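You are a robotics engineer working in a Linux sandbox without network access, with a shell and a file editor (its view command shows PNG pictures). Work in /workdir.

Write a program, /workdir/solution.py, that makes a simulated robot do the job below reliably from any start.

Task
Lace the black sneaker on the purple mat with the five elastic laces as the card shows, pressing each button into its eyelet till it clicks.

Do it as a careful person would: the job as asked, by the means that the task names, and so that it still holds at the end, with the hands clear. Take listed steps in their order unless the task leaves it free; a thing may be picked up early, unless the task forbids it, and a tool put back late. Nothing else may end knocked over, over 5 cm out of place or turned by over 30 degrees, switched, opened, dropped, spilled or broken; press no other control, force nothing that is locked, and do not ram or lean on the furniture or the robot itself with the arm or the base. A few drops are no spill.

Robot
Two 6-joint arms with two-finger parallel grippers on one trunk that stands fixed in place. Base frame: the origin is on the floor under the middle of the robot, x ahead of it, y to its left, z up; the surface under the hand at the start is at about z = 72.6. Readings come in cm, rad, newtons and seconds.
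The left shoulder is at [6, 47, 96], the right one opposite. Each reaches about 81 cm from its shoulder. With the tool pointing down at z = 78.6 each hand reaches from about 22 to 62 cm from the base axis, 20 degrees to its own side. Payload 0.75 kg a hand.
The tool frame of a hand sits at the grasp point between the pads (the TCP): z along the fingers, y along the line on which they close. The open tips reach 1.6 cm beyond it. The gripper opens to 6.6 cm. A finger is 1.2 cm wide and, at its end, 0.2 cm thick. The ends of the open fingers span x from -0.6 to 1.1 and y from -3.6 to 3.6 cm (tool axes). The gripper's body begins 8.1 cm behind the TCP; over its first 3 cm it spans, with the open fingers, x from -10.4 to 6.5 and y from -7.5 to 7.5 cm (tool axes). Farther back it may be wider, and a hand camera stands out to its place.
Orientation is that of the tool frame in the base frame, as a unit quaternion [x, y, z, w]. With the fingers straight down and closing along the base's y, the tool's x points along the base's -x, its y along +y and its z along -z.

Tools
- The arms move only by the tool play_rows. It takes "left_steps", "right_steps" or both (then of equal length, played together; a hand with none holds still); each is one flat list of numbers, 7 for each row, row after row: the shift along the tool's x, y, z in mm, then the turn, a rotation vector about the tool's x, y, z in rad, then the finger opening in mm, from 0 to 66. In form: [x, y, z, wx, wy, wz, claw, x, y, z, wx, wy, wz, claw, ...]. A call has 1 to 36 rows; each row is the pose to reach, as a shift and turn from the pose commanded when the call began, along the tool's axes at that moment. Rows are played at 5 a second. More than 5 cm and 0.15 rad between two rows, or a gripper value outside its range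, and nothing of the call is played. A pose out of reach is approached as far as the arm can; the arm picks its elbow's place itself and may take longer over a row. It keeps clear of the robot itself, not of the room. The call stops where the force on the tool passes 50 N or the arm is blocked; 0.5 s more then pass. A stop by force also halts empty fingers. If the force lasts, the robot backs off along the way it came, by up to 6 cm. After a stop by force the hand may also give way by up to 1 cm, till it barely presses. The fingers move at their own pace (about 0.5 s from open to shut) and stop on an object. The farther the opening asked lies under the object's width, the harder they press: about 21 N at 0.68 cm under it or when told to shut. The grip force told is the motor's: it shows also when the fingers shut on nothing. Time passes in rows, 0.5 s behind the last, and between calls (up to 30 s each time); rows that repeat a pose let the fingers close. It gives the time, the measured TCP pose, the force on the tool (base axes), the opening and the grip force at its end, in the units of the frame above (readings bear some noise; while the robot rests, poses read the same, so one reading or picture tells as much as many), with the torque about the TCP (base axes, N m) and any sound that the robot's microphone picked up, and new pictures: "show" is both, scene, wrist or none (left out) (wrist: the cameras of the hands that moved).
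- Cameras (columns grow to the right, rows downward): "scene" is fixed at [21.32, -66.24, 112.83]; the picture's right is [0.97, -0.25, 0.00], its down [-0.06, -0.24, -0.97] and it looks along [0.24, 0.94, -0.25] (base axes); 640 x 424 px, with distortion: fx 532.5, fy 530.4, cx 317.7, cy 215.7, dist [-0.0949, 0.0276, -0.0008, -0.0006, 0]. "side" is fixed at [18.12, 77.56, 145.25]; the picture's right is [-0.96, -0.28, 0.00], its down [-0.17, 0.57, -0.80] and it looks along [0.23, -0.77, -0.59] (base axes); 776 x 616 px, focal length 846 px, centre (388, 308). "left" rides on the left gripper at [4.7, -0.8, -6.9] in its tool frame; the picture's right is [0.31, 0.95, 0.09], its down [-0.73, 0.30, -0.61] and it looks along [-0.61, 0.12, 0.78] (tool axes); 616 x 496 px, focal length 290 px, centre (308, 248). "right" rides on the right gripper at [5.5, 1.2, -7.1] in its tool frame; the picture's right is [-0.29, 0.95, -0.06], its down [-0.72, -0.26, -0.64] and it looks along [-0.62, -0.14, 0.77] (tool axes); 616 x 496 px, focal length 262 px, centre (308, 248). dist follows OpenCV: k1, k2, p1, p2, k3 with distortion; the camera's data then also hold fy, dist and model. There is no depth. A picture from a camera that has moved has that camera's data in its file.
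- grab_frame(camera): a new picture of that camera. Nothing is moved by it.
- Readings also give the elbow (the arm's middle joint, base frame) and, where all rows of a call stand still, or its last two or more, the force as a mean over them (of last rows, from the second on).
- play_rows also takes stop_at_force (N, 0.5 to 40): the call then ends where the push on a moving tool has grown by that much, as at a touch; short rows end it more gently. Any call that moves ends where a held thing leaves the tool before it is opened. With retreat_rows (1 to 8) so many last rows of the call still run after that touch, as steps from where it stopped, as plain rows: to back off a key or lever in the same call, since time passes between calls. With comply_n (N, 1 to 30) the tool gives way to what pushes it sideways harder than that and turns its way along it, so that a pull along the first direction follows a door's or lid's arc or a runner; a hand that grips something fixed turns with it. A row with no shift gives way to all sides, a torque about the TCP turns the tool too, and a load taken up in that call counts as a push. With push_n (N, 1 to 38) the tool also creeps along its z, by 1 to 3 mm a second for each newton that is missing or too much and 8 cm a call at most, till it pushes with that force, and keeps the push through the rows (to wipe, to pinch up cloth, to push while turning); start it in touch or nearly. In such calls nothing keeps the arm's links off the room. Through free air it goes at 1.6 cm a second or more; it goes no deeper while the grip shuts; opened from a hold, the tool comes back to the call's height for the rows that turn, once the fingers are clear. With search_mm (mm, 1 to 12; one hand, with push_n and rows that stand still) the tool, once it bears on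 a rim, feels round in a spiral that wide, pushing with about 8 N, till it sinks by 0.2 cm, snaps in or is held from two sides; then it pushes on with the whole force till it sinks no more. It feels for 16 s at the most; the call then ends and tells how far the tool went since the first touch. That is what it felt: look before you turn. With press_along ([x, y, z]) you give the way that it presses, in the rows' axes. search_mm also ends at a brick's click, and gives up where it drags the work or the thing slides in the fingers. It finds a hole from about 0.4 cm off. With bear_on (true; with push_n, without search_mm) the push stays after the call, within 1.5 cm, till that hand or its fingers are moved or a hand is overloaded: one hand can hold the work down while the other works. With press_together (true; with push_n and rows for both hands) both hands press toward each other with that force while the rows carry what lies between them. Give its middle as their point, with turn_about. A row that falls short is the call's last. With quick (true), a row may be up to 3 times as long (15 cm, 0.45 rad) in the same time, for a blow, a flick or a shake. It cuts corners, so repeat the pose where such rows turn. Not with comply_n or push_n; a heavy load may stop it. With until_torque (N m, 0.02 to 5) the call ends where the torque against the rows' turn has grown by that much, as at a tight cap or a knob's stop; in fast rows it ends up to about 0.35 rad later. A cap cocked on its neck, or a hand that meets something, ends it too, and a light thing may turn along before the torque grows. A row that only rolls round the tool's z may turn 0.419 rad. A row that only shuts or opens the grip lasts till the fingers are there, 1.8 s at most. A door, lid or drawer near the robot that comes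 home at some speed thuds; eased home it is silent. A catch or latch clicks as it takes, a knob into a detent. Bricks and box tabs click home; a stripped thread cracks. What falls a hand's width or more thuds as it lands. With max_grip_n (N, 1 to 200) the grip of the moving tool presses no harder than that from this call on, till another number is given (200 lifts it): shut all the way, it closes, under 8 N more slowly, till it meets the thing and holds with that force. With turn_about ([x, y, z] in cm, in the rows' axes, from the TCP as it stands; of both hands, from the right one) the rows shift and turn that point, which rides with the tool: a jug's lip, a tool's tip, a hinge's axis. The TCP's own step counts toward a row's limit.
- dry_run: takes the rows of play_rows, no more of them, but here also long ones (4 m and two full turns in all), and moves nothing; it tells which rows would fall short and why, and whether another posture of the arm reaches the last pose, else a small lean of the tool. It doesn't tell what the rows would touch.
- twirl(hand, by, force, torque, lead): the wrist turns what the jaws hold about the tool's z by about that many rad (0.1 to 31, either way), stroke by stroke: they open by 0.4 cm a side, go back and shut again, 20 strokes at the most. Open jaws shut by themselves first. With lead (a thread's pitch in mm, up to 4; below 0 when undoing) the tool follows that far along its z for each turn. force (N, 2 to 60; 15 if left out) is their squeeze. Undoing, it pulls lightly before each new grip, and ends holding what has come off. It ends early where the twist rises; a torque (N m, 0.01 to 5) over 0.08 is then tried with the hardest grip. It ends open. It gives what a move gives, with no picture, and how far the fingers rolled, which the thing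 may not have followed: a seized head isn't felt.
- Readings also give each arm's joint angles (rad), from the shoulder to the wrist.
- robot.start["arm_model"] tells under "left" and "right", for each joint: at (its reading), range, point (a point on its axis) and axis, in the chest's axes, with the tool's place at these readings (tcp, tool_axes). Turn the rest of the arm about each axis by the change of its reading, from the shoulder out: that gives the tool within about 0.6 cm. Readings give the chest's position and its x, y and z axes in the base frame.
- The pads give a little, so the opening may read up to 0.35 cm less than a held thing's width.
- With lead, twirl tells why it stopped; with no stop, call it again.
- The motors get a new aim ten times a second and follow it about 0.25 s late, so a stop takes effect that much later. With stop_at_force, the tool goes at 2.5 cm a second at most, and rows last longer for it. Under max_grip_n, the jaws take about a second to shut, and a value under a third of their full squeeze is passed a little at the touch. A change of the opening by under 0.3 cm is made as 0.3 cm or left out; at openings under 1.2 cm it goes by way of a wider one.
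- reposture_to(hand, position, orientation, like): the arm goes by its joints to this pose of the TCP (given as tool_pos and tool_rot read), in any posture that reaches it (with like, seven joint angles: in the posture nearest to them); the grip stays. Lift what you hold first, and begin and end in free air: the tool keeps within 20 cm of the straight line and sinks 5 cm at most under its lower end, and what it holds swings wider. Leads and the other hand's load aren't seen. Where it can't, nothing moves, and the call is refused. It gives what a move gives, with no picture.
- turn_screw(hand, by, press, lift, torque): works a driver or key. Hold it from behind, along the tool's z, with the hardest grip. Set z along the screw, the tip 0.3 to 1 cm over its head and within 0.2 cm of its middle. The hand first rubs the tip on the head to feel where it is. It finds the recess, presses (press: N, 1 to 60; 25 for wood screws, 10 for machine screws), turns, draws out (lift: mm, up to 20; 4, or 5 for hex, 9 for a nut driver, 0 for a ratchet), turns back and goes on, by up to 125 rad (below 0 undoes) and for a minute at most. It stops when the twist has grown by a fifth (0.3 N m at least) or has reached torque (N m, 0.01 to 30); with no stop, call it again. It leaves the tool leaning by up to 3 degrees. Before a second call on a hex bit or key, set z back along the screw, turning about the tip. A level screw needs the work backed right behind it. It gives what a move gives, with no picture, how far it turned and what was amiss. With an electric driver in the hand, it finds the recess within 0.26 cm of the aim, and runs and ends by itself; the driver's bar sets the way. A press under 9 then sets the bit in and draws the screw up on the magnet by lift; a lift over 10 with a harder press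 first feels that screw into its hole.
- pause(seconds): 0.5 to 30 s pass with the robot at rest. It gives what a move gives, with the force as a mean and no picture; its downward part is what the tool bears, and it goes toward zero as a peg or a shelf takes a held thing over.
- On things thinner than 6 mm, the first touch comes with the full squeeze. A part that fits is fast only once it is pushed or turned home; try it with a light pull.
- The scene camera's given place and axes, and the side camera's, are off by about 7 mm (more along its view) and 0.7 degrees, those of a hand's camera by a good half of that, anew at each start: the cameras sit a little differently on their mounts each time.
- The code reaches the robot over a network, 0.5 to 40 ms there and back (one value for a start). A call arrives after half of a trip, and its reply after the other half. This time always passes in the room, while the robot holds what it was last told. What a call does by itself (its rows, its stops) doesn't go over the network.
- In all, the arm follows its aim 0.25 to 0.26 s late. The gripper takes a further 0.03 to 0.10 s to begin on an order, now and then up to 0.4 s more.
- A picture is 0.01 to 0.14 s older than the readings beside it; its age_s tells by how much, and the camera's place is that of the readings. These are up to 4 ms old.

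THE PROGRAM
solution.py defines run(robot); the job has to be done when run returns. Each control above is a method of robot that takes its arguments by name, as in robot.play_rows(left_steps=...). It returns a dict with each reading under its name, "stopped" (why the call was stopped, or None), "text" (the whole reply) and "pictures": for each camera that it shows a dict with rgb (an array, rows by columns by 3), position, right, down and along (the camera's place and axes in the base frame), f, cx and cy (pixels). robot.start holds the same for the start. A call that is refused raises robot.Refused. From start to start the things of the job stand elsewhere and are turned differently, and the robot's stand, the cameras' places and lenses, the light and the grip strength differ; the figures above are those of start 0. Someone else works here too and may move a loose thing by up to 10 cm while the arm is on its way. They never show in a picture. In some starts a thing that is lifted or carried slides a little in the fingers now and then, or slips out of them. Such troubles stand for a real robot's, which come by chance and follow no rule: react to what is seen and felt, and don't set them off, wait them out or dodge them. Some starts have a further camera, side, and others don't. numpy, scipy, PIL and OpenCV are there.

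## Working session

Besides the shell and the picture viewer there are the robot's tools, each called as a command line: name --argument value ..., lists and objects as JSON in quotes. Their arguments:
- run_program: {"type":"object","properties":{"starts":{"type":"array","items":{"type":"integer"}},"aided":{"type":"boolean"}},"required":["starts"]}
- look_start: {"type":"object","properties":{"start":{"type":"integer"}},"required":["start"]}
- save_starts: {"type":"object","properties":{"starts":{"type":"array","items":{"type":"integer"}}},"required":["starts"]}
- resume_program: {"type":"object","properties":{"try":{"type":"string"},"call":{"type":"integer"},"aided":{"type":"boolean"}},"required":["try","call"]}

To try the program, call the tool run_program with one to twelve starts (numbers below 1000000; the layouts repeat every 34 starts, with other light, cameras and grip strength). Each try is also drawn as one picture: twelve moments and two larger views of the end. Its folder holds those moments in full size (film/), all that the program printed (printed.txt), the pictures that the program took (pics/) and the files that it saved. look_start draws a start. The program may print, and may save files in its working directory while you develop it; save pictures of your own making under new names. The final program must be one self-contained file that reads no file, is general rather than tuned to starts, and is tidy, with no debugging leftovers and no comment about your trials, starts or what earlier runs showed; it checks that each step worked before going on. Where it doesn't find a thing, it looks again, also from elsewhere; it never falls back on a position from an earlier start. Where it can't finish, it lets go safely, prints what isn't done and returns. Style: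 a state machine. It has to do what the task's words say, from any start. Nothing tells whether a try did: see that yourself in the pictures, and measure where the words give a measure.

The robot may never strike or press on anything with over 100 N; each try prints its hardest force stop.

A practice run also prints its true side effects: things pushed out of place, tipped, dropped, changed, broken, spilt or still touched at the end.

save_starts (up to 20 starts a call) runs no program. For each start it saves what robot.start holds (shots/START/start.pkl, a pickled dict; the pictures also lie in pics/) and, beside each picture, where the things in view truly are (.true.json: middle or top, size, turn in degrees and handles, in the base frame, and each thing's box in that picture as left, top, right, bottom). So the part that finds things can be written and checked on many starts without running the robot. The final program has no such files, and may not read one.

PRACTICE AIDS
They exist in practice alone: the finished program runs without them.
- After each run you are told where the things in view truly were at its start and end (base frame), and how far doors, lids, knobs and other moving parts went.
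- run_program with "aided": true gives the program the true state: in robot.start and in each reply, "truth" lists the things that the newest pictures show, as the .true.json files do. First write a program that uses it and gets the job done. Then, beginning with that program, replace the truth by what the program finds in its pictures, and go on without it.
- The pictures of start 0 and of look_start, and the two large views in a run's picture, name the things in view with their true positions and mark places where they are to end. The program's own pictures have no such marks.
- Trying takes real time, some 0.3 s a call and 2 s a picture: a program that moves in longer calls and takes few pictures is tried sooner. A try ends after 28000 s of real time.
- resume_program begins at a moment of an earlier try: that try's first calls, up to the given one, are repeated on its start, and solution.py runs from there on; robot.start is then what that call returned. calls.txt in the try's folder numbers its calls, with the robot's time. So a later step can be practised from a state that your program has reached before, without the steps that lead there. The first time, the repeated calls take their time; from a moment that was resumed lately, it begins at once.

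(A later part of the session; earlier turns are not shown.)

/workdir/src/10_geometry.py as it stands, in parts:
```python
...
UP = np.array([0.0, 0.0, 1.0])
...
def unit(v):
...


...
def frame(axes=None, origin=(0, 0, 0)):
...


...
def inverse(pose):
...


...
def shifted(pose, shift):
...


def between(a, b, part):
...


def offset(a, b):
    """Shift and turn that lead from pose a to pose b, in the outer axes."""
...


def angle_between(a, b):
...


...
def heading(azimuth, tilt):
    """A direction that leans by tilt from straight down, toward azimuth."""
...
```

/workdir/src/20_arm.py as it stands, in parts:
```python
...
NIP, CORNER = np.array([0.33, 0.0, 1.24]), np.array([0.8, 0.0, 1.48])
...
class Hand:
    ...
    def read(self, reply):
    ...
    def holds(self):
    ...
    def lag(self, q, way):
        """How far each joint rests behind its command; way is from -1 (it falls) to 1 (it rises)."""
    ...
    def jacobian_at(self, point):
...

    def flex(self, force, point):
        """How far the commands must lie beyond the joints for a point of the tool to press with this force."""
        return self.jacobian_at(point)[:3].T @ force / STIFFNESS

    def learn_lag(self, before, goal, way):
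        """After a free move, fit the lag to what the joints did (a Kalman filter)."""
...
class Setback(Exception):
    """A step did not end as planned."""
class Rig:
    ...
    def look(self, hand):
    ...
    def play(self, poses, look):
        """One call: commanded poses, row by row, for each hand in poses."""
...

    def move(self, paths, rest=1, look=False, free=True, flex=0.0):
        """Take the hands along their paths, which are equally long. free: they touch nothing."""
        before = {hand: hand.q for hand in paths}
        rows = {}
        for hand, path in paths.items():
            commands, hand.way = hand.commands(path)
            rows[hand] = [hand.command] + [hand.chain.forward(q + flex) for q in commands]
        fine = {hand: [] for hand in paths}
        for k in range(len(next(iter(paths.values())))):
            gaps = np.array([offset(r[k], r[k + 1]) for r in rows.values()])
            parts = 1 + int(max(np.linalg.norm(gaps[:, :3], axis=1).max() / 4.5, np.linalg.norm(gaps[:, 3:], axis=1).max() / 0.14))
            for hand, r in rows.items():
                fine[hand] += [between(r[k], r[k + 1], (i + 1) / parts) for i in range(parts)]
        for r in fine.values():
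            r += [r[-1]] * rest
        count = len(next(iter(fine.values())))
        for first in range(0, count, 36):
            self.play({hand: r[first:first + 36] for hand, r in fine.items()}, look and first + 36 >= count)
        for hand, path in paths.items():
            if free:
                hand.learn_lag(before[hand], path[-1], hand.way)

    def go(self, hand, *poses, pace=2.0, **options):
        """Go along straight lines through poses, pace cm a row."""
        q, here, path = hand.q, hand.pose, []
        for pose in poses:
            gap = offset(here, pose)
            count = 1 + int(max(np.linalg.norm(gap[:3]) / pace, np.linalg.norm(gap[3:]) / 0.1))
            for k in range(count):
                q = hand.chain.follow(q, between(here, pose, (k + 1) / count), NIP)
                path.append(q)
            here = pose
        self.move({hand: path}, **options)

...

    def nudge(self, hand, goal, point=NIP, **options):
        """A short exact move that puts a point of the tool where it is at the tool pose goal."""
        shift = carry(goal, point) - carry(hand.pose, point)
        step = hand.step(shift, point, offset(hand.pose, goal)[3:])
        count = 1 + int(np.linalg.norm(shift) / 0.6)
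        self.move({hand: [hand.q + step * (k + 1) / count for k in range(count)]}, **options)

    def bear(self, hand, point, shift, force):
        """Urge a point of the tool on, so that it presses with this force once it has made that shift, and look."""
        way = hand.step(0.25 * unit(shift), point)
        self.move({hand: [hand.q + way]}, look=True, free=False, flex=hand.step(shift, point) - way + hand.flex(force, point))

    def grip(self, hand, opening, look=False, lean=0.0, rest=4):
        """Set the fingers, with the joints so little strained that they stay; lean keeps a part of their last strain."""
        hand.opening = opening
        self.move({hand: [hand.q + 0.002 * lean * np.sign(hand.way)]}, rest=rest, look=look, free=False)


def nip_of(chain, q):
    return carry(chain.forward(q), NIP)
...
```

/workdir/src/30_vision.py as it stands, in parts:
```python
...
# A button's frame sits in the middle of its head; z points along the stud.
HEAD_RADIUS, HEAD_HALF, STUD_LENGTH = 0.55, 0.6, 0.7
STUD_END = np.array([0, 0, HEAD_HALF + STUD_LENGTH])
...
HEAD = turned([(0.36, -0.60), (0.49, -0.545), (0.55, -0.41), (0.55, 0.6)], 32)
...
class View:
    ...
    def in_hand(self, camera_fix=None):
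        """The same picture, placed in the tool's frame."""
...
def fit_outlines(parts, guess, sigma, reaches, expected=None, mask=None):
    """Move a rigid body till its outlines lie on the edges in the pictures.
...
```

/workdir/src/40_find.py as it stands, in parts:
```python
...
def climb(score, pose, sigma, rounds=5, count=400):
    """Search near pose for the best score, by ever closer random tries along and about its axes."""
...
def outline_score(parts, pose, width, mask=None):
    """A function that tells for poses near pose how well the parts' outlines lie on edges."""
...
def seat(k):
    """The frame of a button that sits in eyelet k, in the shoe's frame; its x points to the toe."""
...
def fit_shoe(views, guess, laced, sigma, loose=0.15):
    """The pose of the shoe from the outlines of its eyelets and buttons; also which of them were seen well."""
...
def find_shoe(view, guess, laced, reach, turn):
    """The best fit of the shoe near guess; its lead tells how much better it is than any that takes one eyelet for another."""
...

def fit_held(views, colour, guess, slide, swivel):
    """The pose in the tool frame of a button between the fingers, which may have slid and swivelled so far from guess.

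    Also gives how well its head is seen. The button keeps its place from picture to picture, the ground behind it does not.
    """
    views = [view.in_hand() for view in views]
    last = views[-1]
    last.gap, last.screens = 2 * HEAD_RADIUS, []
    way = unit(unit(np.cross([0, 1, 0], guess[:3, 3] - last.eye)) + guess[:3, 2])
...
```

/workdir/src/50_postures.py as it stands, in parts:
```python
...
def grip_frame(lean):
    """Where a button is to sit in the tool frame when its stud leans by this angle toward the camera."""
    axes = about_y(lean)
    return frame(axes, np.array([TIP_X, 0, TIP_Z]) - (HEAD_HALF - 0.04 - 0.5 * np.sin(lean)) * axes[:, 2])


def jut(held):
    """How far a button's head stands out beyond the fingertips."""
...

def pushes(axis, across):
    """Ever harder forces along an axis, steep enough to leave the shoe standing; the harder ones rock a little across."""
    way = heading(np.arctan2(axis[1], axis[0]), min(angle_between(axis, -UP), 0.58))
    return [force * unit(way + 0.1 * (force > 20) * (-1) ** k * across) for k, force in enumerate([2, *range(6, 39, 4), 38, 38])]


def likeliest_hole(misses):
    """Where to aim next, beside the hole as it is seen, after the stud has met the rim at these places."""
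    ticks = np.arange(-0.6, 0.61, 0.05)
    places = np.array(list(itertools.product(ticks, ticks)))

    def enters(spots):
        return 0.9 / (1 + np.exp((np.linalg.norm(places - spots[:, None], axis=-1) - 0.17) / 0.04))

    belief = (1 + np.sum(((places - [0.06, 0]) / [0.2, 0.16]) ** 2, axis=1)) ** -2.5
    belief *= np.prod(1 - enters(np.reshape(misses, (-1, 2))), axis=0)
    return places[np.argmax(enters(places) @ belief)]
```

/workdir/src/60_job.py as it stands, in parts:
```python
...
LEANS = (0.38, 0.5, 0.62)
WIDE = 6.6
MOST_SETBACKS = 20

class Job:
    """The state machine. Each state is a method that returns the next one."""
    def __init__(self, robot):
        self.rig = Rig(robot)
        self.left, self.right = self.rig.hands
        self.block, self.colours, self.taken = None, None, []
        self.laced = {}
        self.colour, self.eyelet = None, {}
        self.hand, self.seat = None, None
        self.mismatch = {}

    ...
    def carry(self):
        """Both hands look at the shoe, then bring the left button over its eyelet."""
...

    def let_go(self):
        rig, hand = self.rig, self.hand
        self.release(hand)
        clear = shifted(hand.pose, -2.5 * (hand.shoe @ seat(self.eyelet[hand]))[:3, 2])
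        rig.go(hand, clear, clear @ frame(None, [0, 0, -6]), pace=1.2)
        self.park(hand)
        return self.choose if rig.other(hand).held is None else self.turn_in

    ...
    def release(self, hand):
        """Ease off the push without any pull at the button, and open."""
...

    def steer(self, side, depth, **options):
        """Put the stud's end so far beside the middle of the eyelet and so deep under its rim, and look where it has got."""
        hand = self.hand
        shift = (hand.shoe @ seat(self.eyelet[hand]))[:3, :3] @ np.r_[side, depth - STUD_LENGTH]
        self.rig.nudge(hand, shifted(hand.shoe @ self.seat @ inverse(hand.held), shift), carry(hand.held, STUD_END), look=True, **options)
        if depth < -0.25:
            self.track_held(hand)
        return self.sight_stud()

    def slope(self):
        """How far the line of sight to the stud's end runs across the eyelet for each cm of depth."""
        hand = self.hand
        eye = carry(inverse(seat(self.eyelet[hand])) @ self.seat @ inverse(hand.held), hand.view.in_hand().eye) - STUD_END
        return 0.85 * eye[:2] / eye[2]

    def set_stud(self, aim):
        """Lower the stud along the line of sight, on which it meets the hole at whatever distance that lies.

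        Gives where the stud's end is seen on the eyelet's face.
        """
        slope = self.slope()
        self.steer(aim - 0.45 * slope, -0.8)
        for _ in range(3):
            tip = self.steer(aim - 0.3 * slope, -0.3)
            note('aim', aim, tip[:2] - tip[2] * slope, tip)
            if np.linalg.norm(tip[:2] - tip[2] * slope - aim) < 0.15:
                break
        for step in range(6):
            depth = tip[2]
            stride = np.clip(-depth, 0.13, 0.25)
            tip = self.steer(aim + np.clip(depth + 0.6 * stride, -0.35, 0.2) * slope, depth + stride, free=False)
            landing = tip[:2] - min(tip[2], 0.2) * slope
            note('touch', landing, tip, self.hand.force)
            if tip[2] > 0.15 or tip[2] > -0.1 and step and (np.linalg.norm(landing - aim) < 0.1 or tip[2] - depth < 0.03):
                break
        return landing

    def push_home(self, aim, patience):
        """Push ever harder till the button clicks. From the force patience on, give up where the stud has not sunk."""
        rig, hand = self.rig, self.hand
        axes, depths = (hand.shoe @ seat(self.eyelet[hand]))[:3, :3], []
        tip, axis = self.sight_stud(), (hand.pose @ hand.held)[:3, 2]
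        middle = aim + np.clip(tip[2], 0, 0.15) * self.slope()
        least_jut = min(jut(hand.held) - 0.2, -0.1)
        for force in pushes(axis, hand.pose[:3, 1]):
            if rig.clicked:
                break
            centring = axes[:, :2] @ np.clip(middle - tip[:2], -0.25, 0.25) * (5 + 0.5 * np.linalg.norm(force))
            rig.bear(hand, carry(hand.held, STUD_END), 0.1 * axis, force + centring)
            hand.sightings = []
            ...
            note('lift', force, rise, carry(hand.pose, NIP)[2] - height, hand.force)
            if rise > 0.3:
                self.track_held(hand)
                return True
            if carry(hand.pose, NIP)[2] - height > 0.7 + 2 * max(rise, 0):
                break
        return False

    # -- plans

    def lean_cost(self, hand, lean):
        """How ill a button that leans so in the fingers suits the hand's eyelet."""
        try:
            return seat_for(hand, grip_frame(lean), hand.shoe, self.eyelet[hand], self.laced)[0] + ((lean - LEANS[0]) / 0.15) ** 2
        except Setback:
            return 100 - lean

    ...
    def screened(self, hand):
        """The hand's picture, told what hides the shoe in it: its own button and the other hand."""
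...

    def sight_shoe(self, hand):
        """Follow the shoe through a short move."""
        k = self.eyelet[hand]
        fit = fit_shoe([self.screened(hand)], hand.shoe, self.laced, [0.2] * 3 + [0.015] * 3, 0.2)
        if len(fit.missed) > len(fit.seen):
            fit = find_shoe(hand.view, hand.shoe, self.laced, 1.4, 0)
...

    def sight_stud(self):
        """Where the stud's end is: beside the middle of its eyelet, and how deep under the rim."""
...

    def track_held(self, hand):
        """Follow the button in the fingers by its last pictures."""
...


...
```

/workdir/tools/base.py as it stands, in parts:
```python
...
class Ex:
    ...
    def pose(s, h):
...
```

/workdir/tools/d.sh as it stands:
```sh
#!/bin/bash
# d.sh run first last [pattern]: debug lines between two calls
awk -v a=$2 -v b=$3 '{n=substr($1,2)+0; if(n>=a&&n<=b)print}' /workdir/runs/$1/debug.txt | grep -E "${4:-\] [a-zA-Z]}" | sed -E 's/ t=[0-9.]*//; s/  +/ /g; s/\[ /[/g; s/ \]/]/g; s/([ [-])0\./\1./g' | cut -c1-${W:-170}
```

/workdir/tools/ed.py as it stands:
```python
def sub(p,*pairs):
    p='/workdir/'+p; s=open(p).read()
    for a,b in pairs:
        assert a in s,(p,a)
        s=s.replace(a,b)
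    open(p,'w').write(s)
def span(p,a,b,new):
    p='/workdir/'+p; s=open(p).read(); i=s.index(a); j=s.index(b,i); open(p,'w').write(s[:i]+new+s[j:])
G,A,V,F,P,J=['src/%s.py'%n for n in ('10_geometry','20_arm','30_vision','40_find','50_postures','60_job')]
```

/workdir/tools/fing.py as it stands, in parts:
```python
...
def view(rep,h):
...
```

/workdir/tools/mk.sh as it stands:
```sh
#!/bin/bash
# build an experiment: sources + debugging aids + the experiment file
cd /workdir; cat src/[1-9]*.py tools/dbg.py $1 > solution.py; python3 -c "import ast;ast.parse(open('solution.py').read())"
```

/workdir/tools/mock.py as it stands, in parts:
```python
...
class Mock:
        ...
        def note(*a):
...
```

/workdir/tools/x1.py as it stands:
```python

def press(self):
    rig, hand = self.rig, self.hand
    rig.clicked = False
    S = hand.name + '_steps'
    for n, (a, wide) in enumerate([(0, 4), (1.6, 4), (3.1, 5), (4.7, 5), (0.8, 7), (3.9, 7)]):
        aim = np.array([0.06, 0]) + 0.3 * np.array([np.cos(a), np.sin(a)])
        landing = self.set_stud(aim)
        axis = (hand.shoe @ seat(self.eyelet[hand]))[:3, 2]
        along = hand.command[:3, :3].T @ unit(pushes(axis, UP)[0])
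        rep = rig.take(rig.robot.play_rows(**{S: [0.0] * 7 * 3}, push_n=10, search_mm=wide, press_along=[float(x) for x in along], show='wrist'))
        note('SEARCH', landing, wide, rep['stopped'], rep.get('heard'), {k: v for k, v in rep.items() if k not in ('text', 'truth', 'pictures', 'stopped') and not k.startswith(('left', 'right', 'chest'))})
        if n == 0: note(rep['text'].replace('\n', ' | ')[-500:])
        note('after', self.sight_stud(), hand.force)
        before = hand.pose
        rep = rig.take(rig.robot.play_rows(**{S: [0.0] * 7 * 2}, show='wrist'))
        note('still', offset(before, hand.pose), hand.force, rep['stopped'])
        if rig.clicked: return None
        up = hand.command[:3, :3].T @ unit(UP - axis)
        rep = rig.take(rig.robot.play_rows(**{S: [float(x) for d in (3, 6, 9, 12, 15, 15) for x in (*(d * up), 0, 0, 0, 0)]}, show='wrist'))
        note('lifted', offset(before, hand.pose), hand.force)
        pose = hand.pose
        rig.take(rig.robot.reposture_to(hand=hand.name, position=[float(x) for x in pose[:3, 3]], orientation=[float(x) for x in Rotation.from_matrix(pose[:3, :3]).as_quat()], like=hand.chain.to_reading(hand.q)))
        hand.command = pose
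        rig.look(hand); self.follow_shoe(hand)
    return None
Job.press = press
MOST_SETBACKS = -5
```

```bash
cd /workdir && cat > /tmp/e.py <<'E'
exec(open('/workdir/tools/ed.py').read())
sub(V,("HEAD_RADIUS, HEAD_HALF, STUD_LENGTH = 0.55, 0.6, 0.7","HEAD_RADIUS, HEAD_HALF, STUD_LENGTH = 0.55, 0.6, 0.62"))
sub(P,("HEAD_HALF - 0.04 - 0.5","HEAD_HALF - 0.2 - 0.5"),("(places - [0.06, 0]) / [0.2, 0.16]","places / [0.15, 0.13]"),("- 0.17) / 0.04","- 0.15) / 0.04"),("return 0.9 / (1 + np.exp","return 0.8 / (1 + np.exp"))
span(P,"def pushes(","def likeliest_hole",'''def steep(axis):
    """The direction nearest to an axis in which a push leaves the shoe standing."""
    return heading(np.arctan2(axis[1], axis[0]), min(angle_between(axis, -UP), 0.5))


''')
sub(A,('''    def flex(self''','''    def wrist_step(self, shift, point, free):
        """The step of the wrist alone that gives a point of the tool this shift, and any shift along free."""
        roll, pitch, _ = np.linalg.lstsq(np.column_stack([self.jacobian_at(point)[:3, 3:5], 10 * unit(free)]), shift, rcond=0.1)[0]
        return np.array([0, 0, 0, roll, pitch, -roll * np.cos(self.q[4])])

    def flex(self'''))
span(A,"    def move(self","    def go(self",'''    def send(self, commands, rest=1, look=False):
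        """Play equally long lists of joint commands, cut into rows and calls that are short enough."""
        rows = {hand: [hand.command, *map(hand.chain.forward, commands[hand])] for hand in commands}
        fine = {hand: [] for hand in rows}
        for k in range(len(next(iter(commands.values())))):
            gaps = np.array([offset(r[k], r[k + 1]) for r in rows.values()])
            parts = 1 + int(max(np.linalg.norm(gaps[:, :3], axis=1).max() / 4.5, np.linalg.norm(gaps[:, 3:], axis=1).max() / 0.14))
            for hand, r in rows.items():
                fine[hand] += [between(r[k], r[k + 1], (i + 1) / parts) for i in range(parts)]
        for r in fine.values():
            r += [r[-1]] * rest
        count = len(next(iter(fine.values())))
        for first in range(0, count, 36):
            self.play({hand: r[first:first + 36] for hand, r in fine.items()}, look and first + 36 >= count)

    def move(self, paths, free=True, **options):
        """Take the hands along their paths, which are equally long. free: they touch nothing."""
        before, commands = {hand: hand.q for hand in paths}, {}
        for hand, path in paths.items():
            commands[hand], hand.way = hand.commands(path)
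        self.send(commands, **options)
        for hand, path in paths.items():
            if free:
                hand.learn_lag(before[hand], path[-1], hand.way)

''')
span(A,"    def nudge(self","    def grip(self",'''    def nudge(self, hand, goal, point=NIP, **options):
        """A short exact move that puts a point of the tool where it is at the tool pose goal."""
        shift = carry(goal, point) - carry(hand.pose, point)
        step = hand.step(shift, point, offset(hand.pose, goal)[3:])
        count = 1 + int(np.linalg.norm(shift) / 0.6)
        self.move({hand: [hand.q + step * (k + 1) / count for k in range(count)]}, **options)

    def bear(self, hand, point, shift, force, aside=(0, 0, 0), sway=0.0):
        """Urge a point of the tool on, so that it presses with this force once it has made that shift, and look.

        Meanwhile the wrist takes the point aside, and sways it across the fingers.
        """
        turn = hand.wrist_step(aside, point, shift)
        hand.way = np.clip((hand.step(0.25 * unit(shift), point) + 2 * turn) / 0.002, -1, 1)
        command = hand.q + hand.step(shift, point) + turn + hand.lag(hand.q, hand.way) + hand.flex(force, point)
        across = hand.wrist_step(sway * hand.pose[:3, 1], point, shift)
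        self.send({hand: [command + part * across for part in ((0, 0, 1, 1, -1, -1, 0.5, 0) if sway else (0,))]}, look=True)

''')
span(J,"    def press(self):","    def let_go(self):",'''    def press(self):
        """Set the stud into the eyelet and push till it clicks; where it meets the rim, try beside."""
        misses, halfway = [], 0
        self.rig.clicked, self.rim = False, 0.0
        while len(misses) < 9:
            aim = likeliest_hole(misses)
            self.set_stud(aim)
            tip = self.push_home(aim)
            halfway += tip[2] > 0.27
            if not self.rig.clicked and (halfway > 1 or not self.comes_free()):
                if tip[2] < 0.27:
                    self.push_home(aim, True)
                if not self.rig.clicked:
                    return self.stamp
            if self.rig.clicked:
                note('CLICK', self.eyelet[self.hand], len(misses))
                self.laced[self.eyelet[self.hand]] = self.colour
                return self.let_go
            if tip[2] < 0.27:
                misses.append(tip[:2] - tip[2] * self.slope())
                self.rim += np.clip(tip[2], -0.2, 0.2) / (len(misses) + 0.5)
        raise Setback('the stud does not find its eyelet')

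    def stamp(self):
        """A button that sticks half way in its eyelet is pressed home with the shut fingertips."""
        rig, hand = self.rig, self.hand
        axes = (hand.shoe @ seat(self.eyelet[hand]))[:3, :3]
        place = fit_held([hand.view], self.colour, hand.held, 0.5, 0)[0][:3, 3]
        self.release(hand)
        button = frame(axes, carry(hand.pose, place))

        def corner():
            return carry(inverse(button) @ hand.pose, CORNER) + [0, 0, HEAD_HALF]

        for height, opening in ((1.0, 2.0), (1.0, 0.0), *[(0.45, 0.0)] * 5):
            hand.opening = opening
            rig.nudge(hand, shifted(hand.pose, axes @ ([0, 0, -height] - corner())), CORNER, rest=3, look=True)
            button, sight = fit_standing(hand.view, self.colour, button)
            note('over', corner(), sight)
            if opening and sight < 0.5:
                raise Setback('the button has come out of its eyelet')
            if height < 1 and np.linalg.norm(corner()[:2]) < 0.15 and corner()[2] > -0.6:
                break
        for force in (0, 0, 0, *FORCES, FORCES[-1]):
            if force:
                rig.bear(hand, CORNER, 0.1 * axes[:, 2], force * steep(axes @ [-0.08, 0, 1]), axes[:, :2] @ np.clip(-corner()[:2], -0.12, 0.12))
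            elif corner()[2] < -0.2:
                rig.nudge(hand, shifted(hand.pose, axes @ np.r_[-corner()[:2], 0.2]), CORNER, look=True, free=False)
            button, sight = fit_standing(hand.view, self.colour, button)
            note(f'stamp{force}', corner(), hand.force, sight)
            if rig.clicked:
                note('CLICK', self.eyelet[hand], 'stamp')
                self.laced[self.eyelet[hand]] = self.colour
                return self.let_go
            if np.linalg.norm(corner()[:2]) > 0.6 or corner()[2] > 0.7:
                break
        raise Setback('the button does not click')

''')
span(J,"    def steer(self","    # -- plans",'''    def slope(self):
        """How far the line of sight to the stud's end runs across the eyelet for each cm of depth."""
        hand = self.hand
        eye = carry(inverse(seat(self.eyelet[hand])) @ self.seat @ inverse(hand.held), hand.view.in_hand().eye) - STUD_END
        return 0.85 * eye[:2] / eye[2]

    def set_stud(self, aim):
        """Lower the stud onto a place of the eyelet's face along the line of sight, on which it meets that place at whatever distance."""
        rig, hand, slope = self.rig, self.hand, self.slope()
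        for side, depth in ((aim - 0.5 * slope, -0.85), (aim - 0.4 * slope, -0.4)):
            shift = (hand.shoe @ seat(self.eyelet[hand]))[:3, :3] @ np.r_[side, depth - STUD_LENGTH]
            rig.nudge(hand, shifted(hand.shoe @ self.seat @ inverse(hand.held), shift), carry(hand.held, STUD_END), look=True)
            self.track_held(hand)
            tip = self.sight_stud(False)
        axes, point = (hand.shoe @ seat(self.eyelet[hand]))[:3, :3], carry(hand.held, STUD_END)
        for step in range(10):
            depth, error = tip[2], aim + tip[2] * slope - tip[:2]
            aimed = np.linalg.norm(error) < 0.08 + 0.01 * step
            if depth > 0.15 or aimed and depth > -0.06:
                break
            if aimed or depth < -0.3:
                goal = 0.0 if aimed and depth > -0.3 else -0.17
                shift = axes @ (np.r_[aim + goal * slope, goal] - tip)
                rig.nudge(hand, shifted(hand.pose, shift), point, look=True, free=goal < 0)
            else:
                rig.move({hand: [hand.q + hand.wrist_step(axes[:, :2] @ error, point, axes @ np.r_[slope, 1])]}, look=True, free=False)
            tip = self.sight_stud()
            note('touch', tip[:2] - tip[2] * slope, tip, 'wrist' if not aimed and depth > -0.3 else '', aim)
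            if aimed and depth > -0.2 and tip[2] - depth < 0.03:
                break

    def push_home(self, aim, sure=False):
        """Push ever harder till the button clicks, slides in the fingers or, unless it is sure to be in the hole, does not sink.

        Gives where the stud's end has got.
        """
        rig, hand = self.rig, self.hand
        axes, axis = (hand.shoe @ seat(self.eyelet[hand]))[:3, :3], (hand.pose @ hand.held)[:3, 2]
        tip, depths, juts = self.stud_end(), [], [jut(hand.held)]
        for force in FORCES:
            if rig.clicked:
                break
            entering = force < 8 and tip[2] < 0.15
            aside = np.clip(aim - tip[:2], -0.12, 0.12) * [1, 1 if entering else 0.3]
            rig.bear(hand, carry(hand.held, STUD_END), 0.1 * axis, force * steep(axis), axes[:, :2] @ aside, 0.15 * entering)
            hand.sightings = []
            tip, (held, sight) = self.sight_stud(), fit_held([hand.view], self.colour, hand.held, 0.5, 0)
            juts.append(jut(held) if sight > 0.3 else juts[-1])
            slide = np.median(juts[:4]) - juts[-1]
            note(f'push{force}', tip, hand.force, jut(held), sight)
            tip[2] -= slide * (slide > 0.06)
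            depths.append(tip[2])
            if np.linalg.norm(tip[:2] - aim) > (0.5 if force < 6 or sure else 0.35) or tip[2] > STUD_LENGTH + 0.4 or slide > 0.16:
                break
            if force >= 14 and not sure and tip[2] - depths[1] < 0.02 * len(depths) and tip[2] < 0.27:
                break
            if np.linalg.norm(hand.force) > 43:
                break
        return tip

    def comes_free(self):
        """Lift gently: whether the stud leaves the shoe, as it does from the rim, or sticks in its eyelet."""
        hand = self.hand
        depth = self.sight_stud(False)[2]
        for force in (1, 2.5, 4, 5):
            self.rig.bear(hand, carry(hand.held, STUD_END), 0.25 * UP, force * UP)
            rise = depth - self.sight_stud(False)[2]
            note('lift', force, rise, hand.force)
            if rise > 0.35:
                self.track_held(hand)
                return True
        return False

''')
span(J,"    def sight_shoe(self","    def track_held(self",'''    def sight_stud(self, sliding=True):
        """Follow the shoe through a short move, and give where the stud's end is. sliding: the shoe keeps its height."""
        hand, k = self.hand, self.eyelet[self.hand]
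        if not hand.holds() and not self.rig.clicked:
            raise Setback('the button has left the fingers')
        sigma = [0.2, 0.2, 0.005, 0.001, 0.001, 0.015] if sliding else [0.2] * 3 + [0.015] * 3
        fit = fit_shoe([self.screened(hand)], hand.shoe, self.laced, sigma, 0.2)
        if len(fit.missed) > len(fit.seen):
            fit = find_shoe(hand.view, hand.shoe, self.laced, 1.4, 0)
        note('  shoe', hand.name, offset(hand.shoe @ seat(k), fit.pose @ seat(k)), fit.seen, fit.missed)
        if fit.seen:
            hand.shoe = fit.pose
        elif k in fit.missed and not self.rig.clicked:
            raise Setback('the eyelet is not where it was')
        return self.stud_end()

    def stud_end(self):
        """Where the stud's end is: beside the middle of its eyelet, and how deep under the rim."""
        hand = self.hand
        tip = carry(inverse(hand.shoe @ seat(self.eyelet[hand])) @ hand.pose @ hand.held, STUD_END) - [0, 0, HEAD_HALF]
        return tip - self.rim * np.r_[self.slope(), 1]

''')
sub(J,("WIDE = 6.6\n","FORCES = range(2, 35, 4)\nWIDE = 6.6\n"),("self.hand, self.seat = None, None","self.hand, self.seat, self.rim = None, None, 0.0"))
sub(F,("def fit_held(",'''def fit_standing(view, colour, guess):
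    """The pose of a button that stands in the shoe, which may have slid a little; also how well it is seen."""
    place = frame(None, guess[:3, 3])
    parts = [(view, colour, HEAD @ guess[:3, :3].T)]
    sigma = [0.15, 0.15, 0.01, 0.005, 0.005, 0.005]
    fit = fit_outlines(parts, climb(outline_score(parts, place, 0.12), place, sigma), sigma, (3, 2, 2, 1.5), place)
    return fit.pose @ inverse(place) @ guess if fit.support[0] > 0.5 else guess, fit.support[0]


def fit_held('''))
E
python3 /tmp/e.py; cat tools/mock.py
```

```text
"""A crude kinematic stand-in for the robot, to smoke-test the program offline: mock.py start [start ...] [name=value ...]"""
exec(open('/workdir/tools/show.py').read())
RGB={'blue':(40,110,200),'orange':(240,120,35),'white':(235,235,235)}
class Mock:
    class Refused(Exception): pass
    def __init__(s,n,events={}):
        st=s.st=start_of(n); s.H={h:Hand(h,st) for h in ('left','right')}; s.n=0; s.events=events; s.time=0
        s.V={h:View(st['pictures'][h],s.H[h]) for h in s.H}
        s.S=frame(*(shoe_of(n) or (about_z(0.02),[42.7,-4.1,77.1])))
        B=np.array([t['centre'] for t in truth_of(n) if 'button' in t['name']]); W=[t['centre'] for t in truth_of(n) if 'white' in t['name']]
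        if len(B)>=8 and W:
            d=np.linalg.svd(B-B.mean(0))[2][0]; d*=np.sign(d[0]); s.B=frame(about_z(np.arctan2(d[1],d[0])),[*np.mean(W,0)[:2],s.S[2,3]-3.4])
        else: s.B=frame(None,s.S[:3,3]+[3,18,-3.4])
        if not shoe_of(n): s.S[1,3]=s.B[1,3]-16.5
        s.cols=['orange','blue','white','orange','blue']; s.btn={(k,e):('block',stand(k,c,e)) for k,c in enumerate(s.cols) for e in (1,-1)}
        s.room=s.sroom=99; s.stretch=0; s.heard=None; s.rng=np.random.default_rng(n)
        s.start={**st,**s.reply(s.H)}
    def where(s,b):
        kind,p=s.btn[b]
        if kind=='hang':
            o=s.where((b[0],-b[1])); return frame(axes_along(UP),o[:3,3]-0.92*SPAN[s.cols[b[0]]]*UP)
        return {'block':s.B,'shoe':s.S,'world':np.eye(4)}.get(kind,None)@p if kind not in s.H else s.H[kind].pose@p
    def draw(s,h):
        v=copy.copy(s.V[h]).place(s.H[h].pose,np.eye(4)); im=np.full((496,616,3),185,np.uint8)
        def poly(P,c):
            P=P[v.depth(P)>1]
            if len(P)>2: cv2.fillConvexPoly(im,np.round(cv2.convexHull(v.project(P).clip(-9e3,9e3).astype(np.float32))*16).astype(np.int32),c,cv2.LINE_8,4)
        box=lambda x,y,z:np.array(list(itertools.product(np.linspace(-x,x,7),(-y,y),z)))
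        poly(carry(s.S,box(16,9,[-5])),(110,60,170)); poly(carry(s.B,box(9.3,4.3,[-0.6,-2])),(235,185,125)); poly(carry(s.S,np.r_[box(14,4.5,[-5]),box(8,3,[1.5]),box(4,3.2,[4])+[3,0,0]]),(35,35,35))
        items=[]
        for k in range(10):
            T=s.S@seat(k); items.append((T[:3,3]+T[:3,2]*0.9,[(carry(T,turned([(0.47,0.6),(0.47,1.1)])),(190,190,190))]+([(carry(T,HOLE),(30,30,30))] if (v.eye-T[:3,3])@T[:3,2]<0 else [])))
        for b in s.btn:
            poly(carry(s.B@stand(b[0],s.cols[b[0]],b[1]),HOLE),(50,35,20))
        for b in s.btn:
            T=s.where(b); c=RGB[s.cols[b[0]]]; items.append((T[:3,3],([] if s.btn[b][0] in('block','shoe') else [(carry(T,STUD),(110,110,110))])+[(carry(T,HEAD),c)]))
            if b[1]==1:
                a,e=carry(T,[0,0,0.4]),carry(s.where((b[0],-1)),[0,0,0.4]); poly(carry(frame(axes_along(e-a),a),turned([(0.28,0.6),(0.28,np.linalg.norm(e-a)-0.6)])),c)
        for H in s.H.values():
            for side in (1,-1): items.append((carry(H.pose,[0.4,side*(H.gap/2+0.3),1.6]),[(carry(H.pose,finger_corners(1.1 if 0.7<H.gap<1.1 else H.gap,side,7)),(25,25,25))]))
        for _,ps in sorted(items,key=lambda i:-np.linalg.norm(i[0]-v.eye)):
            for P,c in ps: poly(P,c)
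        im=cv2.GaussianBlur(im,(0,0),0.6)
        return dict(rgb=im,f=v.f,cx=v.centre[0],cy=v.centre[1],position=v.eye,right=v.pose[:3,0],down=v.pose[:3,1],along=v.pose[:3,2])
    def reply(s,show=(),stopped=None):
        r={'stopped':stopped,'heard':s.heard,'time_s':round(s.time,1),'pictures':{h:s.draw(h) for h in show}}; s.heard=None; s.last=r['pictures'] or getattr(s,'last',None)
        for h,H in s.H.items(): r.update({h+'_tool_pos':H.pose[:3,3],h+'_tool_rot':Rotation.from_matrix(H.pose[:3,:3]).as_quat(),h+'_joint angles':H.chain.to_reading(H.q),h+'_finger_gap':H.gap,h+'_contact_force':[0,0,0]})
        return r
    def grab_frame(s,camera): s.n+=1; return s.reply([camera])
    def pause(s,seconds): s.n+=1; s.time+=seconds; return s.reply()
    def drop(s,h):
        for b,(kind,p) in s.btn.items():
            if kind==h:
                o=(b[0],-b[1]); T=s.where(b); L=0.9*SPAN[s.cols[b[0]]]; a=s.rng.uniform(0,6.28); d=np.array([np.cos(a),np.sin(a),0])
                if s.btn[o][0] in s.H: s.btn[b]=('hang',None)
                elif s.btn[o][0]=='shoe': s.btn[b]=('shoe',frame(axes_along(d),[s.btn[o][1][0,3]-1.5,0,s.btn[o][1][2,3]-0.8]))
                else:
                    c=np.array([*T[:2,3],s.S[2,3]-4.6]); s.btn[b]=('world',frame(axes_along(d),c-d*L/2)); s.btn[o]=('world',frame(axes_along(-d),c+d*L/2)); print('   lace let fall from',round(T[2,3]-c[2],1))
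    def play_rows(s,show='none',**kw):
        s.n+=1; rows={h:np.reshape(kw[h+'_steps'],(-1,7)) for h in s.H if h+'_steps' in kw}; base={h:s.H[h].command for h in rows}; count=len(next(iter(rows.values()))); stopped=None
        assert 1<=count<=36; s.time+=0.2*count+0.5
        for i in range(count):
            for h,R in rows.items():
                H=s.H[h]; cmd=base[h]@frame(spin(R[i,3:6]),R[i,:3]/10); g=offset(H.command,cmd); assert np.linalg.norm(g[:3])<5 and np.linalg.norm(g[3:])<0.15 and 0<=R[i,6]<=66
                H.command=cmd; P=H.chain.postures(cmd); q=min(P,key=lambda q:abs(q-H.q).sum()) if P else H.chain.follow(H.q,cmd)
                if abs(q-H.q).max()>0.9: print('   JUMP',s.n,h,H.q,q); q=H.chain.follow(H.q,cmd)
                H.q=np.clip(H.q,q-H.lag(q,1),q-H.lag(q,-1)); H.pose=H.chain.forward(H.q)
                mine=[b for b in s.btn if s.btn[b][0]==h]
                if R[i,6]>11: s.drop(h); H.gap=R[i,6]/10
                elif H.gap>1.1:
                    b=min(s.btn,key=lambda b:np.linalg.norm(s.where(b)[:3,3]-carry(H.pose,NIP))); T=inverse(H.pose)@s.where(b); H.gap=0.13
                    if np.linalg.norm(T[:3,3]-NIP)<0.8: s.btn[b]=(h,squared(T)); H.gap=0.96; o=(b[0],-b[1]); s.btn[o]=('hang',None) if s.btn[o][0] in ('block','world') else s.btn[o]
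                for b in mine:
                    for k in range(10):
                        t=carry(inverse(s.S@seat(k))@s.where(b),STUD_END)-STUD_END
                        if abs(t[0])<0.6 and abs(t[1])<1.3 and -0.15<t[2]<1.5 and not getattr(s,'pulling',0): s.btn[b]=('shoe',seat(k)); s.heard='snap'; s.sat=getattr(s,'sat',[])+[k]; break
            s.room=min(s.room,room_between(s.H['left'].pose,s.H['right'].pose)); s.sroom=min(s.sroom,*[shoe_room(H.pose,s.S) for H in s.H.values() if abs(carry(inverse(s.S),H.pose[:3,3])[1])<9]or[99])
            s.stretch=max(s.stretch,*[np.linalg.norm(s.where((k,1))[:3,3]-s.where((k,-1))[:3,3])/SPAN[c] for k,c in enumerate(s.cols)])
            e=s.events.get(s.n)
            if e and i==count//2:
                if e in s.H:
                    if any(k==e for k,_ in s.btn.values()): s.drop(e); s.H[e].gap=0.13; stopped='slipped'; break
                else: T=getattr(s,e[0]); T[:3,3]+=eval(e[1:])
        return s.reply(rows if show=='wrist' else (),stopped)
if __name__=='__main__':
    ev={int(a.split('=')[0]):a.split('=')[1] for a in sys.argv[1:] if '=' in a}
    for n in [int(a) for a in sys.argv[1:] if '=' not in a]:
        m=Mock(n,ev); f=open(f'/tmp/mock{n}.txt','w'); t=time.time()
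        def note(*a):
            with np.printoptions(precision=2,suppress=True,linewidth=200): print(f'[{m.n}]',*[round(x,3) if isinstance(x,float) else x for x in a],file=f,flush=True)
        try: run(m)
        finally: grid([p['rgb'] for p in m.last.values()],2,'/workdir/view/m.png')
        print(n,'calls',m.n,'t',round(m.time),'sat',getattr(m,'sat',[]),'room %.1f %.1f stretch %.2f cpu %.0f'%(m.room,m.sroom,m.stretch,time.time()-t))
```

```bash
cd /workdir && python3 tools/mock.py 3 | tail -5; cat > tools/x2.py <<'E'

MOST_SETBACKS = 2
_push = Job.push_home
def push_home(self, *a):
    global FORCES
    keep = FORCES
    if SPY.log[-1][2][self.hand.name + '_grip_force'] > 30: FORCES = range(2, 19, 4)
    try: return _push(self, *a)
    finally: FORCES = keep
Job.push_home = push_home
E
tools/mk.sh tools/x2.py
```

```text
All ten buttons have clicked and are seen in their eyelets.
3 calls 215 t 429 sat [4, 8, 3, 9, 2, 6, 1, 7, 0, 5] room 2.3 2.8 stretch 1.40 cpu 33
```

run_program --starts '[36,41]' --aided true

```text
start 36: the program ran to its end; ended at 583 s after 302 calls; force stops 0; side effects: white lace a is still touched; white lace b is still touched; picture: runs/022_start36/film.png
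truly, at the start (base frame, cm): white elastic lace middle [46.5, 1.8, 74.5]; white lace button middle [46.8, 3.9, 74.3], turned -99.0 degrees; white lace button middle [46.1, -0.3, 74.3], turned -99.0 degrees; orange elastic lace middle [39.5, 2.9, 74.5]; orange lace button middle [39.9, 5.4, 74.3], turned -99.0 degrees; orange lace button middle [39.2, 0.4, 74.3], turned -99.0 degrees; orange elastic lace middle [49.9, 1.2, 74.5]; orange lace button middle [50.3, 3.8, 74.3], turned -99.0 degrees; orange lace button middle [49.5, -1.3, 74.3], turned -99.0 degrees; blue elastic lace middle [53.4, 0.7, 74.4]; blue lace button middle [53.8, 3.4, 74.3], turned -99.0 degrees; blue lace button middle [53.0, -2.0, 74.3], turned -99.0 degrees; blue elastic lace middle [43.0, 2.3, 74.4]; blue lace button middle [43.4, 5.0, 74.3], turned -99.0 degrees; blue lace button middle [42.6, -0.4, 74.3], turned -99.0 degrees; lasted sneaker middle [41.8, -15.8, 77.7], turned 177.0 degrees
truly, at the end (base frame, cm): white elastic lace middle [34.9, -11.4, 93.9]; white lace button middle [34.6, -9.5, 94.0], turned 38.0 degrees; white lace button middle [35.1, -13.1, 94.3], turned -44.0 degrees; orange elastic lace middle [39.3, -15.8, 80.8]; orange lace button middle [40.3, -13.5, 81.0], turned -103.0 degrees; orange lace button middle [38.3, -18.1, 80.4], turned -29.0 degrees; orange elastic lace middle [39.2, -16.0, 80.9]; orange lace button middle [38.3, -13.6, 80.4], turned -105.0 degrees; orange lace button middle [40.1, -18.3, 80.9], turned -96.0 degrees; blue elastic lace middle [42.9, -16.1, 82.0]; blue lace button middle [42.1, -13.5, 81.5], turned -63.0 degrees; blue lace button middle [43.9, -18.7, 81.9], turned -43.0 degrees; blue elastic lace middle [43.0, -15.9,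 81.8]; blue lace button middle [44.1, -13.4, 82.0], turned -86.0 degrees; blue lace button middle [41.9, -18.5, 81.4], turned 0.0 degrees; lasted sneaker middle [42.0, -16.0, 77.7], turned 178.0 degrees
stamp: the button has come out of its eyelet
carry: the left hand cannot reach the place
Not done: the white lace from eyelet 0 to 5

start 41: the program ran to its end; ended at 169 s after 100 calls; force stops 0; side effects: blue lace b is still touched; lasted sneaker is still touched; picture: runs/022_start41/film.png
truly, at the start (base frame, cm): white elastic lace middle [42.0, 13.0, 74.8]; white lace button middle [41.8, 15.1, 74.6], turned -85.0 degrees; white lace button middle [42.2, 10.9, 74.6], turned -85.0 degrees; orange elastic lace middle [35.0, 12.4, 74.8]; orange lace button middle [34.8, 14.9, 74.6], turned -85.0 degrees; orange lace button middle [35.2, 9.9, 74.6], turned -85.0 degrees; orange elastic lace middle [45.5, 13.3, 74.8]; orange lace button middle [45.3, 15.8, 74.6], turned -85.0 degrees; orange lace button middle [45.7, 10.7, 74.6], turned -85.0 degrees; blue elastic lace middle [49.0, 13.5, 74.8]; blue lace button middle [48.7, 16.3, 74.6], turned -85.0 degrees; blue lace button middle [49.2, 10.8, 74.6], turned -85.0 degrees; blue elastic lace middle [38.5, 12.7, 74.8]; blue lace button middle [38.3, 15.4, 74.6], turned -85.0 degrees; blue lace button middle [38.7, 10.0, 74.6], turned -85.0 degrees; lasted sneaker middle [42.8, -5.7, 78.1], turned 175.0 degrees
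truly, at the end (base frame, cm): white elastic lace middle [41.9, 13.1, 74.8]; white lace button middle [41.8, 15.2, 74.6], turned -86.0 degrees; white lace button middle [42.1, 11.0, 74.6], turned -86.0 degrees; orange elastic lace middle [35.0, 12.6, 74.8]; orange lace button middle [34.8, 15.1, 74.6], turned -86.0 degrees; orange lace button middle [35.2, 10.0, 74.6], turned -86.0 degrees; orange elastic lace middle [45.4, 13.4, 74.8]; orange lace button middle [45.2, 15.9, 74.6], turned -86.0 degrees; orange lace button middle [45.6, 10.8, 74.6], turned -86.0 degrees; blue elastic lace middle [48.9, 13.6, 74.8]; blue lace button middle [48.7, 16.3, 74.6], turned -86.0 degrees; blue lace button middle [49.1, 10.9, 74.6], turned -86.0 degrees; blue elastic lace middle [39.5, -2.1, 110.7]; blue lace button middle [39.7, -3.8, 105.3], turned 111.0 degrees; blue lace button middle [39.4, -0.4, 115.6], turned 92.0 degrees; lasted sneaker middle [41.6, -4.1, 100.1], turned -3.0 degrees
stamp: the button does not click
catch: the hanging button is not in sight
Not done: the blue lace from eyelet 4 to 8, the blue lace from eyelet 3 to 9, the orange lace from eyelet 2 to 6, the orange lace from eyelet 1 to 7, the white lace from eyelet 0 to 5
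```

```bash
cd /workdir; python3 tools/pr.py 022_start36 022_start41; tools/d.sh 022_start41 20 100 'touch|push|lift|stamp|over|STATE'; tools/d.sh 022_start36 262 302 'grasped|touch|push|lift|stamp|over|STATE|held'
```

```text
== 022_start36
30 land -31,0 d-23 | 2 10 24 46 @1,13 F10 CLICK 4 0
47 land -11,0 d-9 | 0 17 44 60 @11,0 F13 CLICK 8 0
80 land -1,-6 d-5 | 7 20 25 46 70 @-6,-3 F17 CLICK 3 0
96 land -3,5 d0 | 30 44 68 @2,-4 F9 CLICK 9 0
129 land -23,-14 d-14 | -8 -6 -4 8 7 20 44 69 @8,-1 F16 CLICK 2 1
163 land -20,-11 d-8 | 3 29 59 @0,1 F8 CLICK 6 0
198 land -17,-16 d-13 | 0 21 34 69 @-3,7 F13 CLICK 1 0
216 land -6,-3 d-11 | 5 25 57 @11,6 F8 CLICK 7 0
249 land -33,-28 d-35 | 9 17 18 22 27 11 22 23 32 40 80 57 123 @5,51 F7 
== 022_start41
32 land -17,1 d-10 | -7 -8 -3 -2 2 1 2 2 -5 -2 8 19 26 18 17 18 18 19 @10,-7 F18 
[21] STATE carry
[24] STATE press
[27] touch [.06 .06] [.21 -.02 -.17] [. .]
[28] touch [-.26 .01] [-.17 -.03 -.09] [. .]
[29] touch [-.12 .13] [-.08 .11 -.04] wrist [. .]
[30] touch [-.13 .04] [-.06 .01 -.08] wrist [. .]
[31] touch [-.12 .04] [-.05 . -.08] wrist [. .]
[32] touch [-.17 .01] [-.08 -.04 -.1] [. .]
[33] push2 [-.18 -.08 -.07] [-6.4 11. 6.4] .338 .486
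[34] push6 [-.16 -.06 -.08] [-3.4 4.6 10.6] .314 .465
[35] push10 [-.18 -.1 -.03] [-9.2 15.1 13.7] .29 .472
[36] push14 [-.18 -.1 -.02] [-10. 16.3 16.6] .291 .513
[37] lift 1 .665 [-.4 -.6 -6.3]
[40] touch [.03 .13] [.11 .08 -.09] [. .]
[41] touch [-.06 .] [.03 -.05 -.1] wrist [. .]
[42] touch [-.06 -.1] [-.03 -.12 -.04] [. .]
[43] touch [-.04 .06] [.02 .03 -.07] wrist [. .]
[44] touch [-.08 -.02] [-.02 -.05 -.07] [. .]
[45] push2 [-.14 -.02 .02] [-7.1 9.5 6.] .314 .5
[46] push6 [-.14 -.04 .01] [-10.2 15.4 8.1] .314 .452
[47] push10 [-.13 -.03 .02] [-10.6 17.9 11.4] .291 .519
[48] push14 [-.13 -.02 .02] [-4.1 9.2 17.2] .291 .487
[49] lift 1 .165 [. -.3 -6.6]
[50] lift 2.5 .796 [1.9 -3.7 -5.3]
[53] touch [.14 .01] [.28 -.06 -.15] [.05 .]
[54] touch [.09 -.08] [.24 -.16 -.17] wrist [.05 .]
[55] touch [-.13 -.06] [-.03 -.12 -.11] [.05 .]
[56] touch [-.06 .08] [.05 .02 -.12] wrist [.05 .]
[57] touch [-.07 .07] [.04 .02 -.12] wrist [.05 .]
[58] touch [-.07 .08] [.04 .02 -.12] wrist [.05 .]
[59] touch [-.07 .08] [.04 .02 -.12] wrist [.05 .]
[60] touch [-.19 -.01] [-.11 -.06 -.09] [.05 .]
[61] touch [-.08 .09] [-. .05 -.08] wrist [.05 .]
[62] touch [-.12 .08] [-.03 .03 -.1] [.05 .]
[63] push2 [-.07 -.03 -.05] [-4.3 6.2 7.1] .322 .428
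[64] push6 [-.05 -.06 -.02] [-10.7 15.3 9.6] .274 .463
[65] push10 [.12 -.07 .08] [-11. 16.8 12.2] .298 .479
[66] push14 [.11 -.04 .19] [-10.7 18.8 15.2] .274 .499
[67] push18 [.13 -.06 .26] [-7.1 15.2 18.9] .25 .467
[68] lift 1 .025 [8.4 -11.8 -9.1]
[69] lift 2.5 .071 [.9 -1. -10.2]
[70] lift 4 .02 [6.6 -9.8 -11.1]
[71] lift 5 .04 [2. -1.5 -12.]
[72] push2 [.12 -.07 .18] [-3.5 4.7 4.5] .274 .472
[73] push6 [.12 -.08 .17] [-9.1 16.4 9.3] .274 .496
[74] push10 [.13 -.08 .18] [-2.8 6.7 11.9] .25 .482
[75] push14 [.11 -.08 .18] [-11.4 19.2 16.] .25 .488
[76] push18 [.1 -.07 .19] [-6.4 13.6 18.3] .274 .469
[76] STATE stamp
[79] over [-.27 -.02 -.84] .519
[80] over [-.06 -.18 -.89] .569
[81] over [.12 -.04 -.43] .644
[82] stamp0 [.05 .06 -.22] [-7.8 10.7 1.7] .674
[83] stamp0 [-.03 .11 .05] [-7.1 11.4 2.2] .7
[83] stamp0 [-.03 .11 .05] [-7.1 11.4 2.2] .725
[84] stamp2 [-.05 .06 .08] [-9.3 14.1 5.7] .707
[85] stamp6 [. .01 .09] [-10.7 16.9 8.2] .553
[86] stamp10 [-.05 -.04 .1] [-10.3 15.5 13.4] .474
[87] stamp14 [-.15 -.11 .09] [-9.6 15.6 14.6] .35
[88] stamp18 [-.08 -.13 .12] [-8.9 16. 16.9] .308
[89] stamp22 [-.05 -.15 .13] [-7.3 14. 19.8] .395
[90] stamp26 [-.04 -.15 .13] [-9.2 16.4 23.2] .368
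[91] stamp30 [-.02 -.15 .15] [-7.2 15.4 24.9] .421
[92] stamp34 [-. -.15 .16] [-10.4 18.9 29.8] .405
[93] stamp34 [-. -.15 .18] [-9.6 19.2 28.4] .378
[93] STATE recover
[97] STATE offer
[99] STATE catch
[100] STATE give_up
[262] touch [-.21 -.25] [. -.16 -.26] wrist [. .]
[263] touch [-.13 -.09] [-.01 -.04 -.15] wrist [. .]
[264] touch [-.13 -.09] [-.01 -.04 -.15] wrist [. .]
[265] touch [-.13 -.09] [-.01 -.04 -.15] wrist [. .]
[266] touch [-.13 -.1] [-.01 -.04 -.15] wrist [. .]
[267] touch [-.31 -.14] [-.14 -.06 -.2] [. .]
[268] push2 [-.1 .13 .11] [-6. 16.5 4.1] -.099 .779
[269] push6 [-.18 . .22] [-1.7 -3.2 10.8] -.099 .719
[270] push10 [-.17 -.07 .23] [-4.9 7.9 14.5] -.099 .746
[271] push14 [-.27 -.14 .32] [-6.6 12.9 16.7] -.147 .693
[272] push18 [-.3 -.14 .4] [-6.8 13.7 19.] -.219 .679
[273] push22 [-.18 -.05 .8] [-8.6 16.2 22.5] -.579 .415
[274] lift 1 .644 [1.1 -6.7 -4.5]
[274] held left .98 [.54 -.06 1.29] 27.5 [1.1 -.06 2.37] .327
[275] held left .98 [.7 -.06 1.45] 30.365 [1.32 -.06 2.5] .247
[276] held left .98 [.7 -.06 1.45] 30.365 [1.32 -.06 2.5] .244
[277] touch [-.21 -.26] [.01 -.15 -.24] [. .]
[278] touch [-.09 -.06] [.07 .02 -.18] wrist [. .]
[279] touch [-.09 -.06] [.07 .02 -.18] wrist [. .]
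[280] touch [-.28 -.08] [-.16 -.02 -.13] [. .]
[281] touch [-.07 .02] [-.04 .03 -.03] wrist [. .]
[282] push2 [.07 .32 .57] [-5.4 18. 3.1] .119 .283
[283] push6 [.05 .51 1.23] [-1.7 1.4 7.3] -.048 .258
[283] STATE stamp
[286] over [.1 .25 -.65] .271
[286] STATE recover
[290] STATE offer
[292] STATE catch
[297] grasped left .98 [.42 -. 1.26] [. 21.32 .]
[297] held left .98 [.44 -.03 1.27] 21.317 [.88 -.03 2.41] .519
[299] STATE carry
[300] held left .98 [.44 -.06 1.27] 21.317 [.88 -.06 2.41] .619
[300] held right .98 [.36 .03 1.31] 21.491 [.81 .03 2.44] .941
[301] held left .98 [.47 -.06 1.31] 24.182 [.97 -.06 2.43] .564
[301] held right .98 [.33 .06 1.27] 24.356 [.83 .06 2.38] .925
[302] held left .98 [.47 -.06 1.31] 24.182 [.97 -.06 2.43] .59
[302] held right .98 [.33 .03 1.27] 24.356 [.83 .03 2.38] .923
[302] STATE give_up
```

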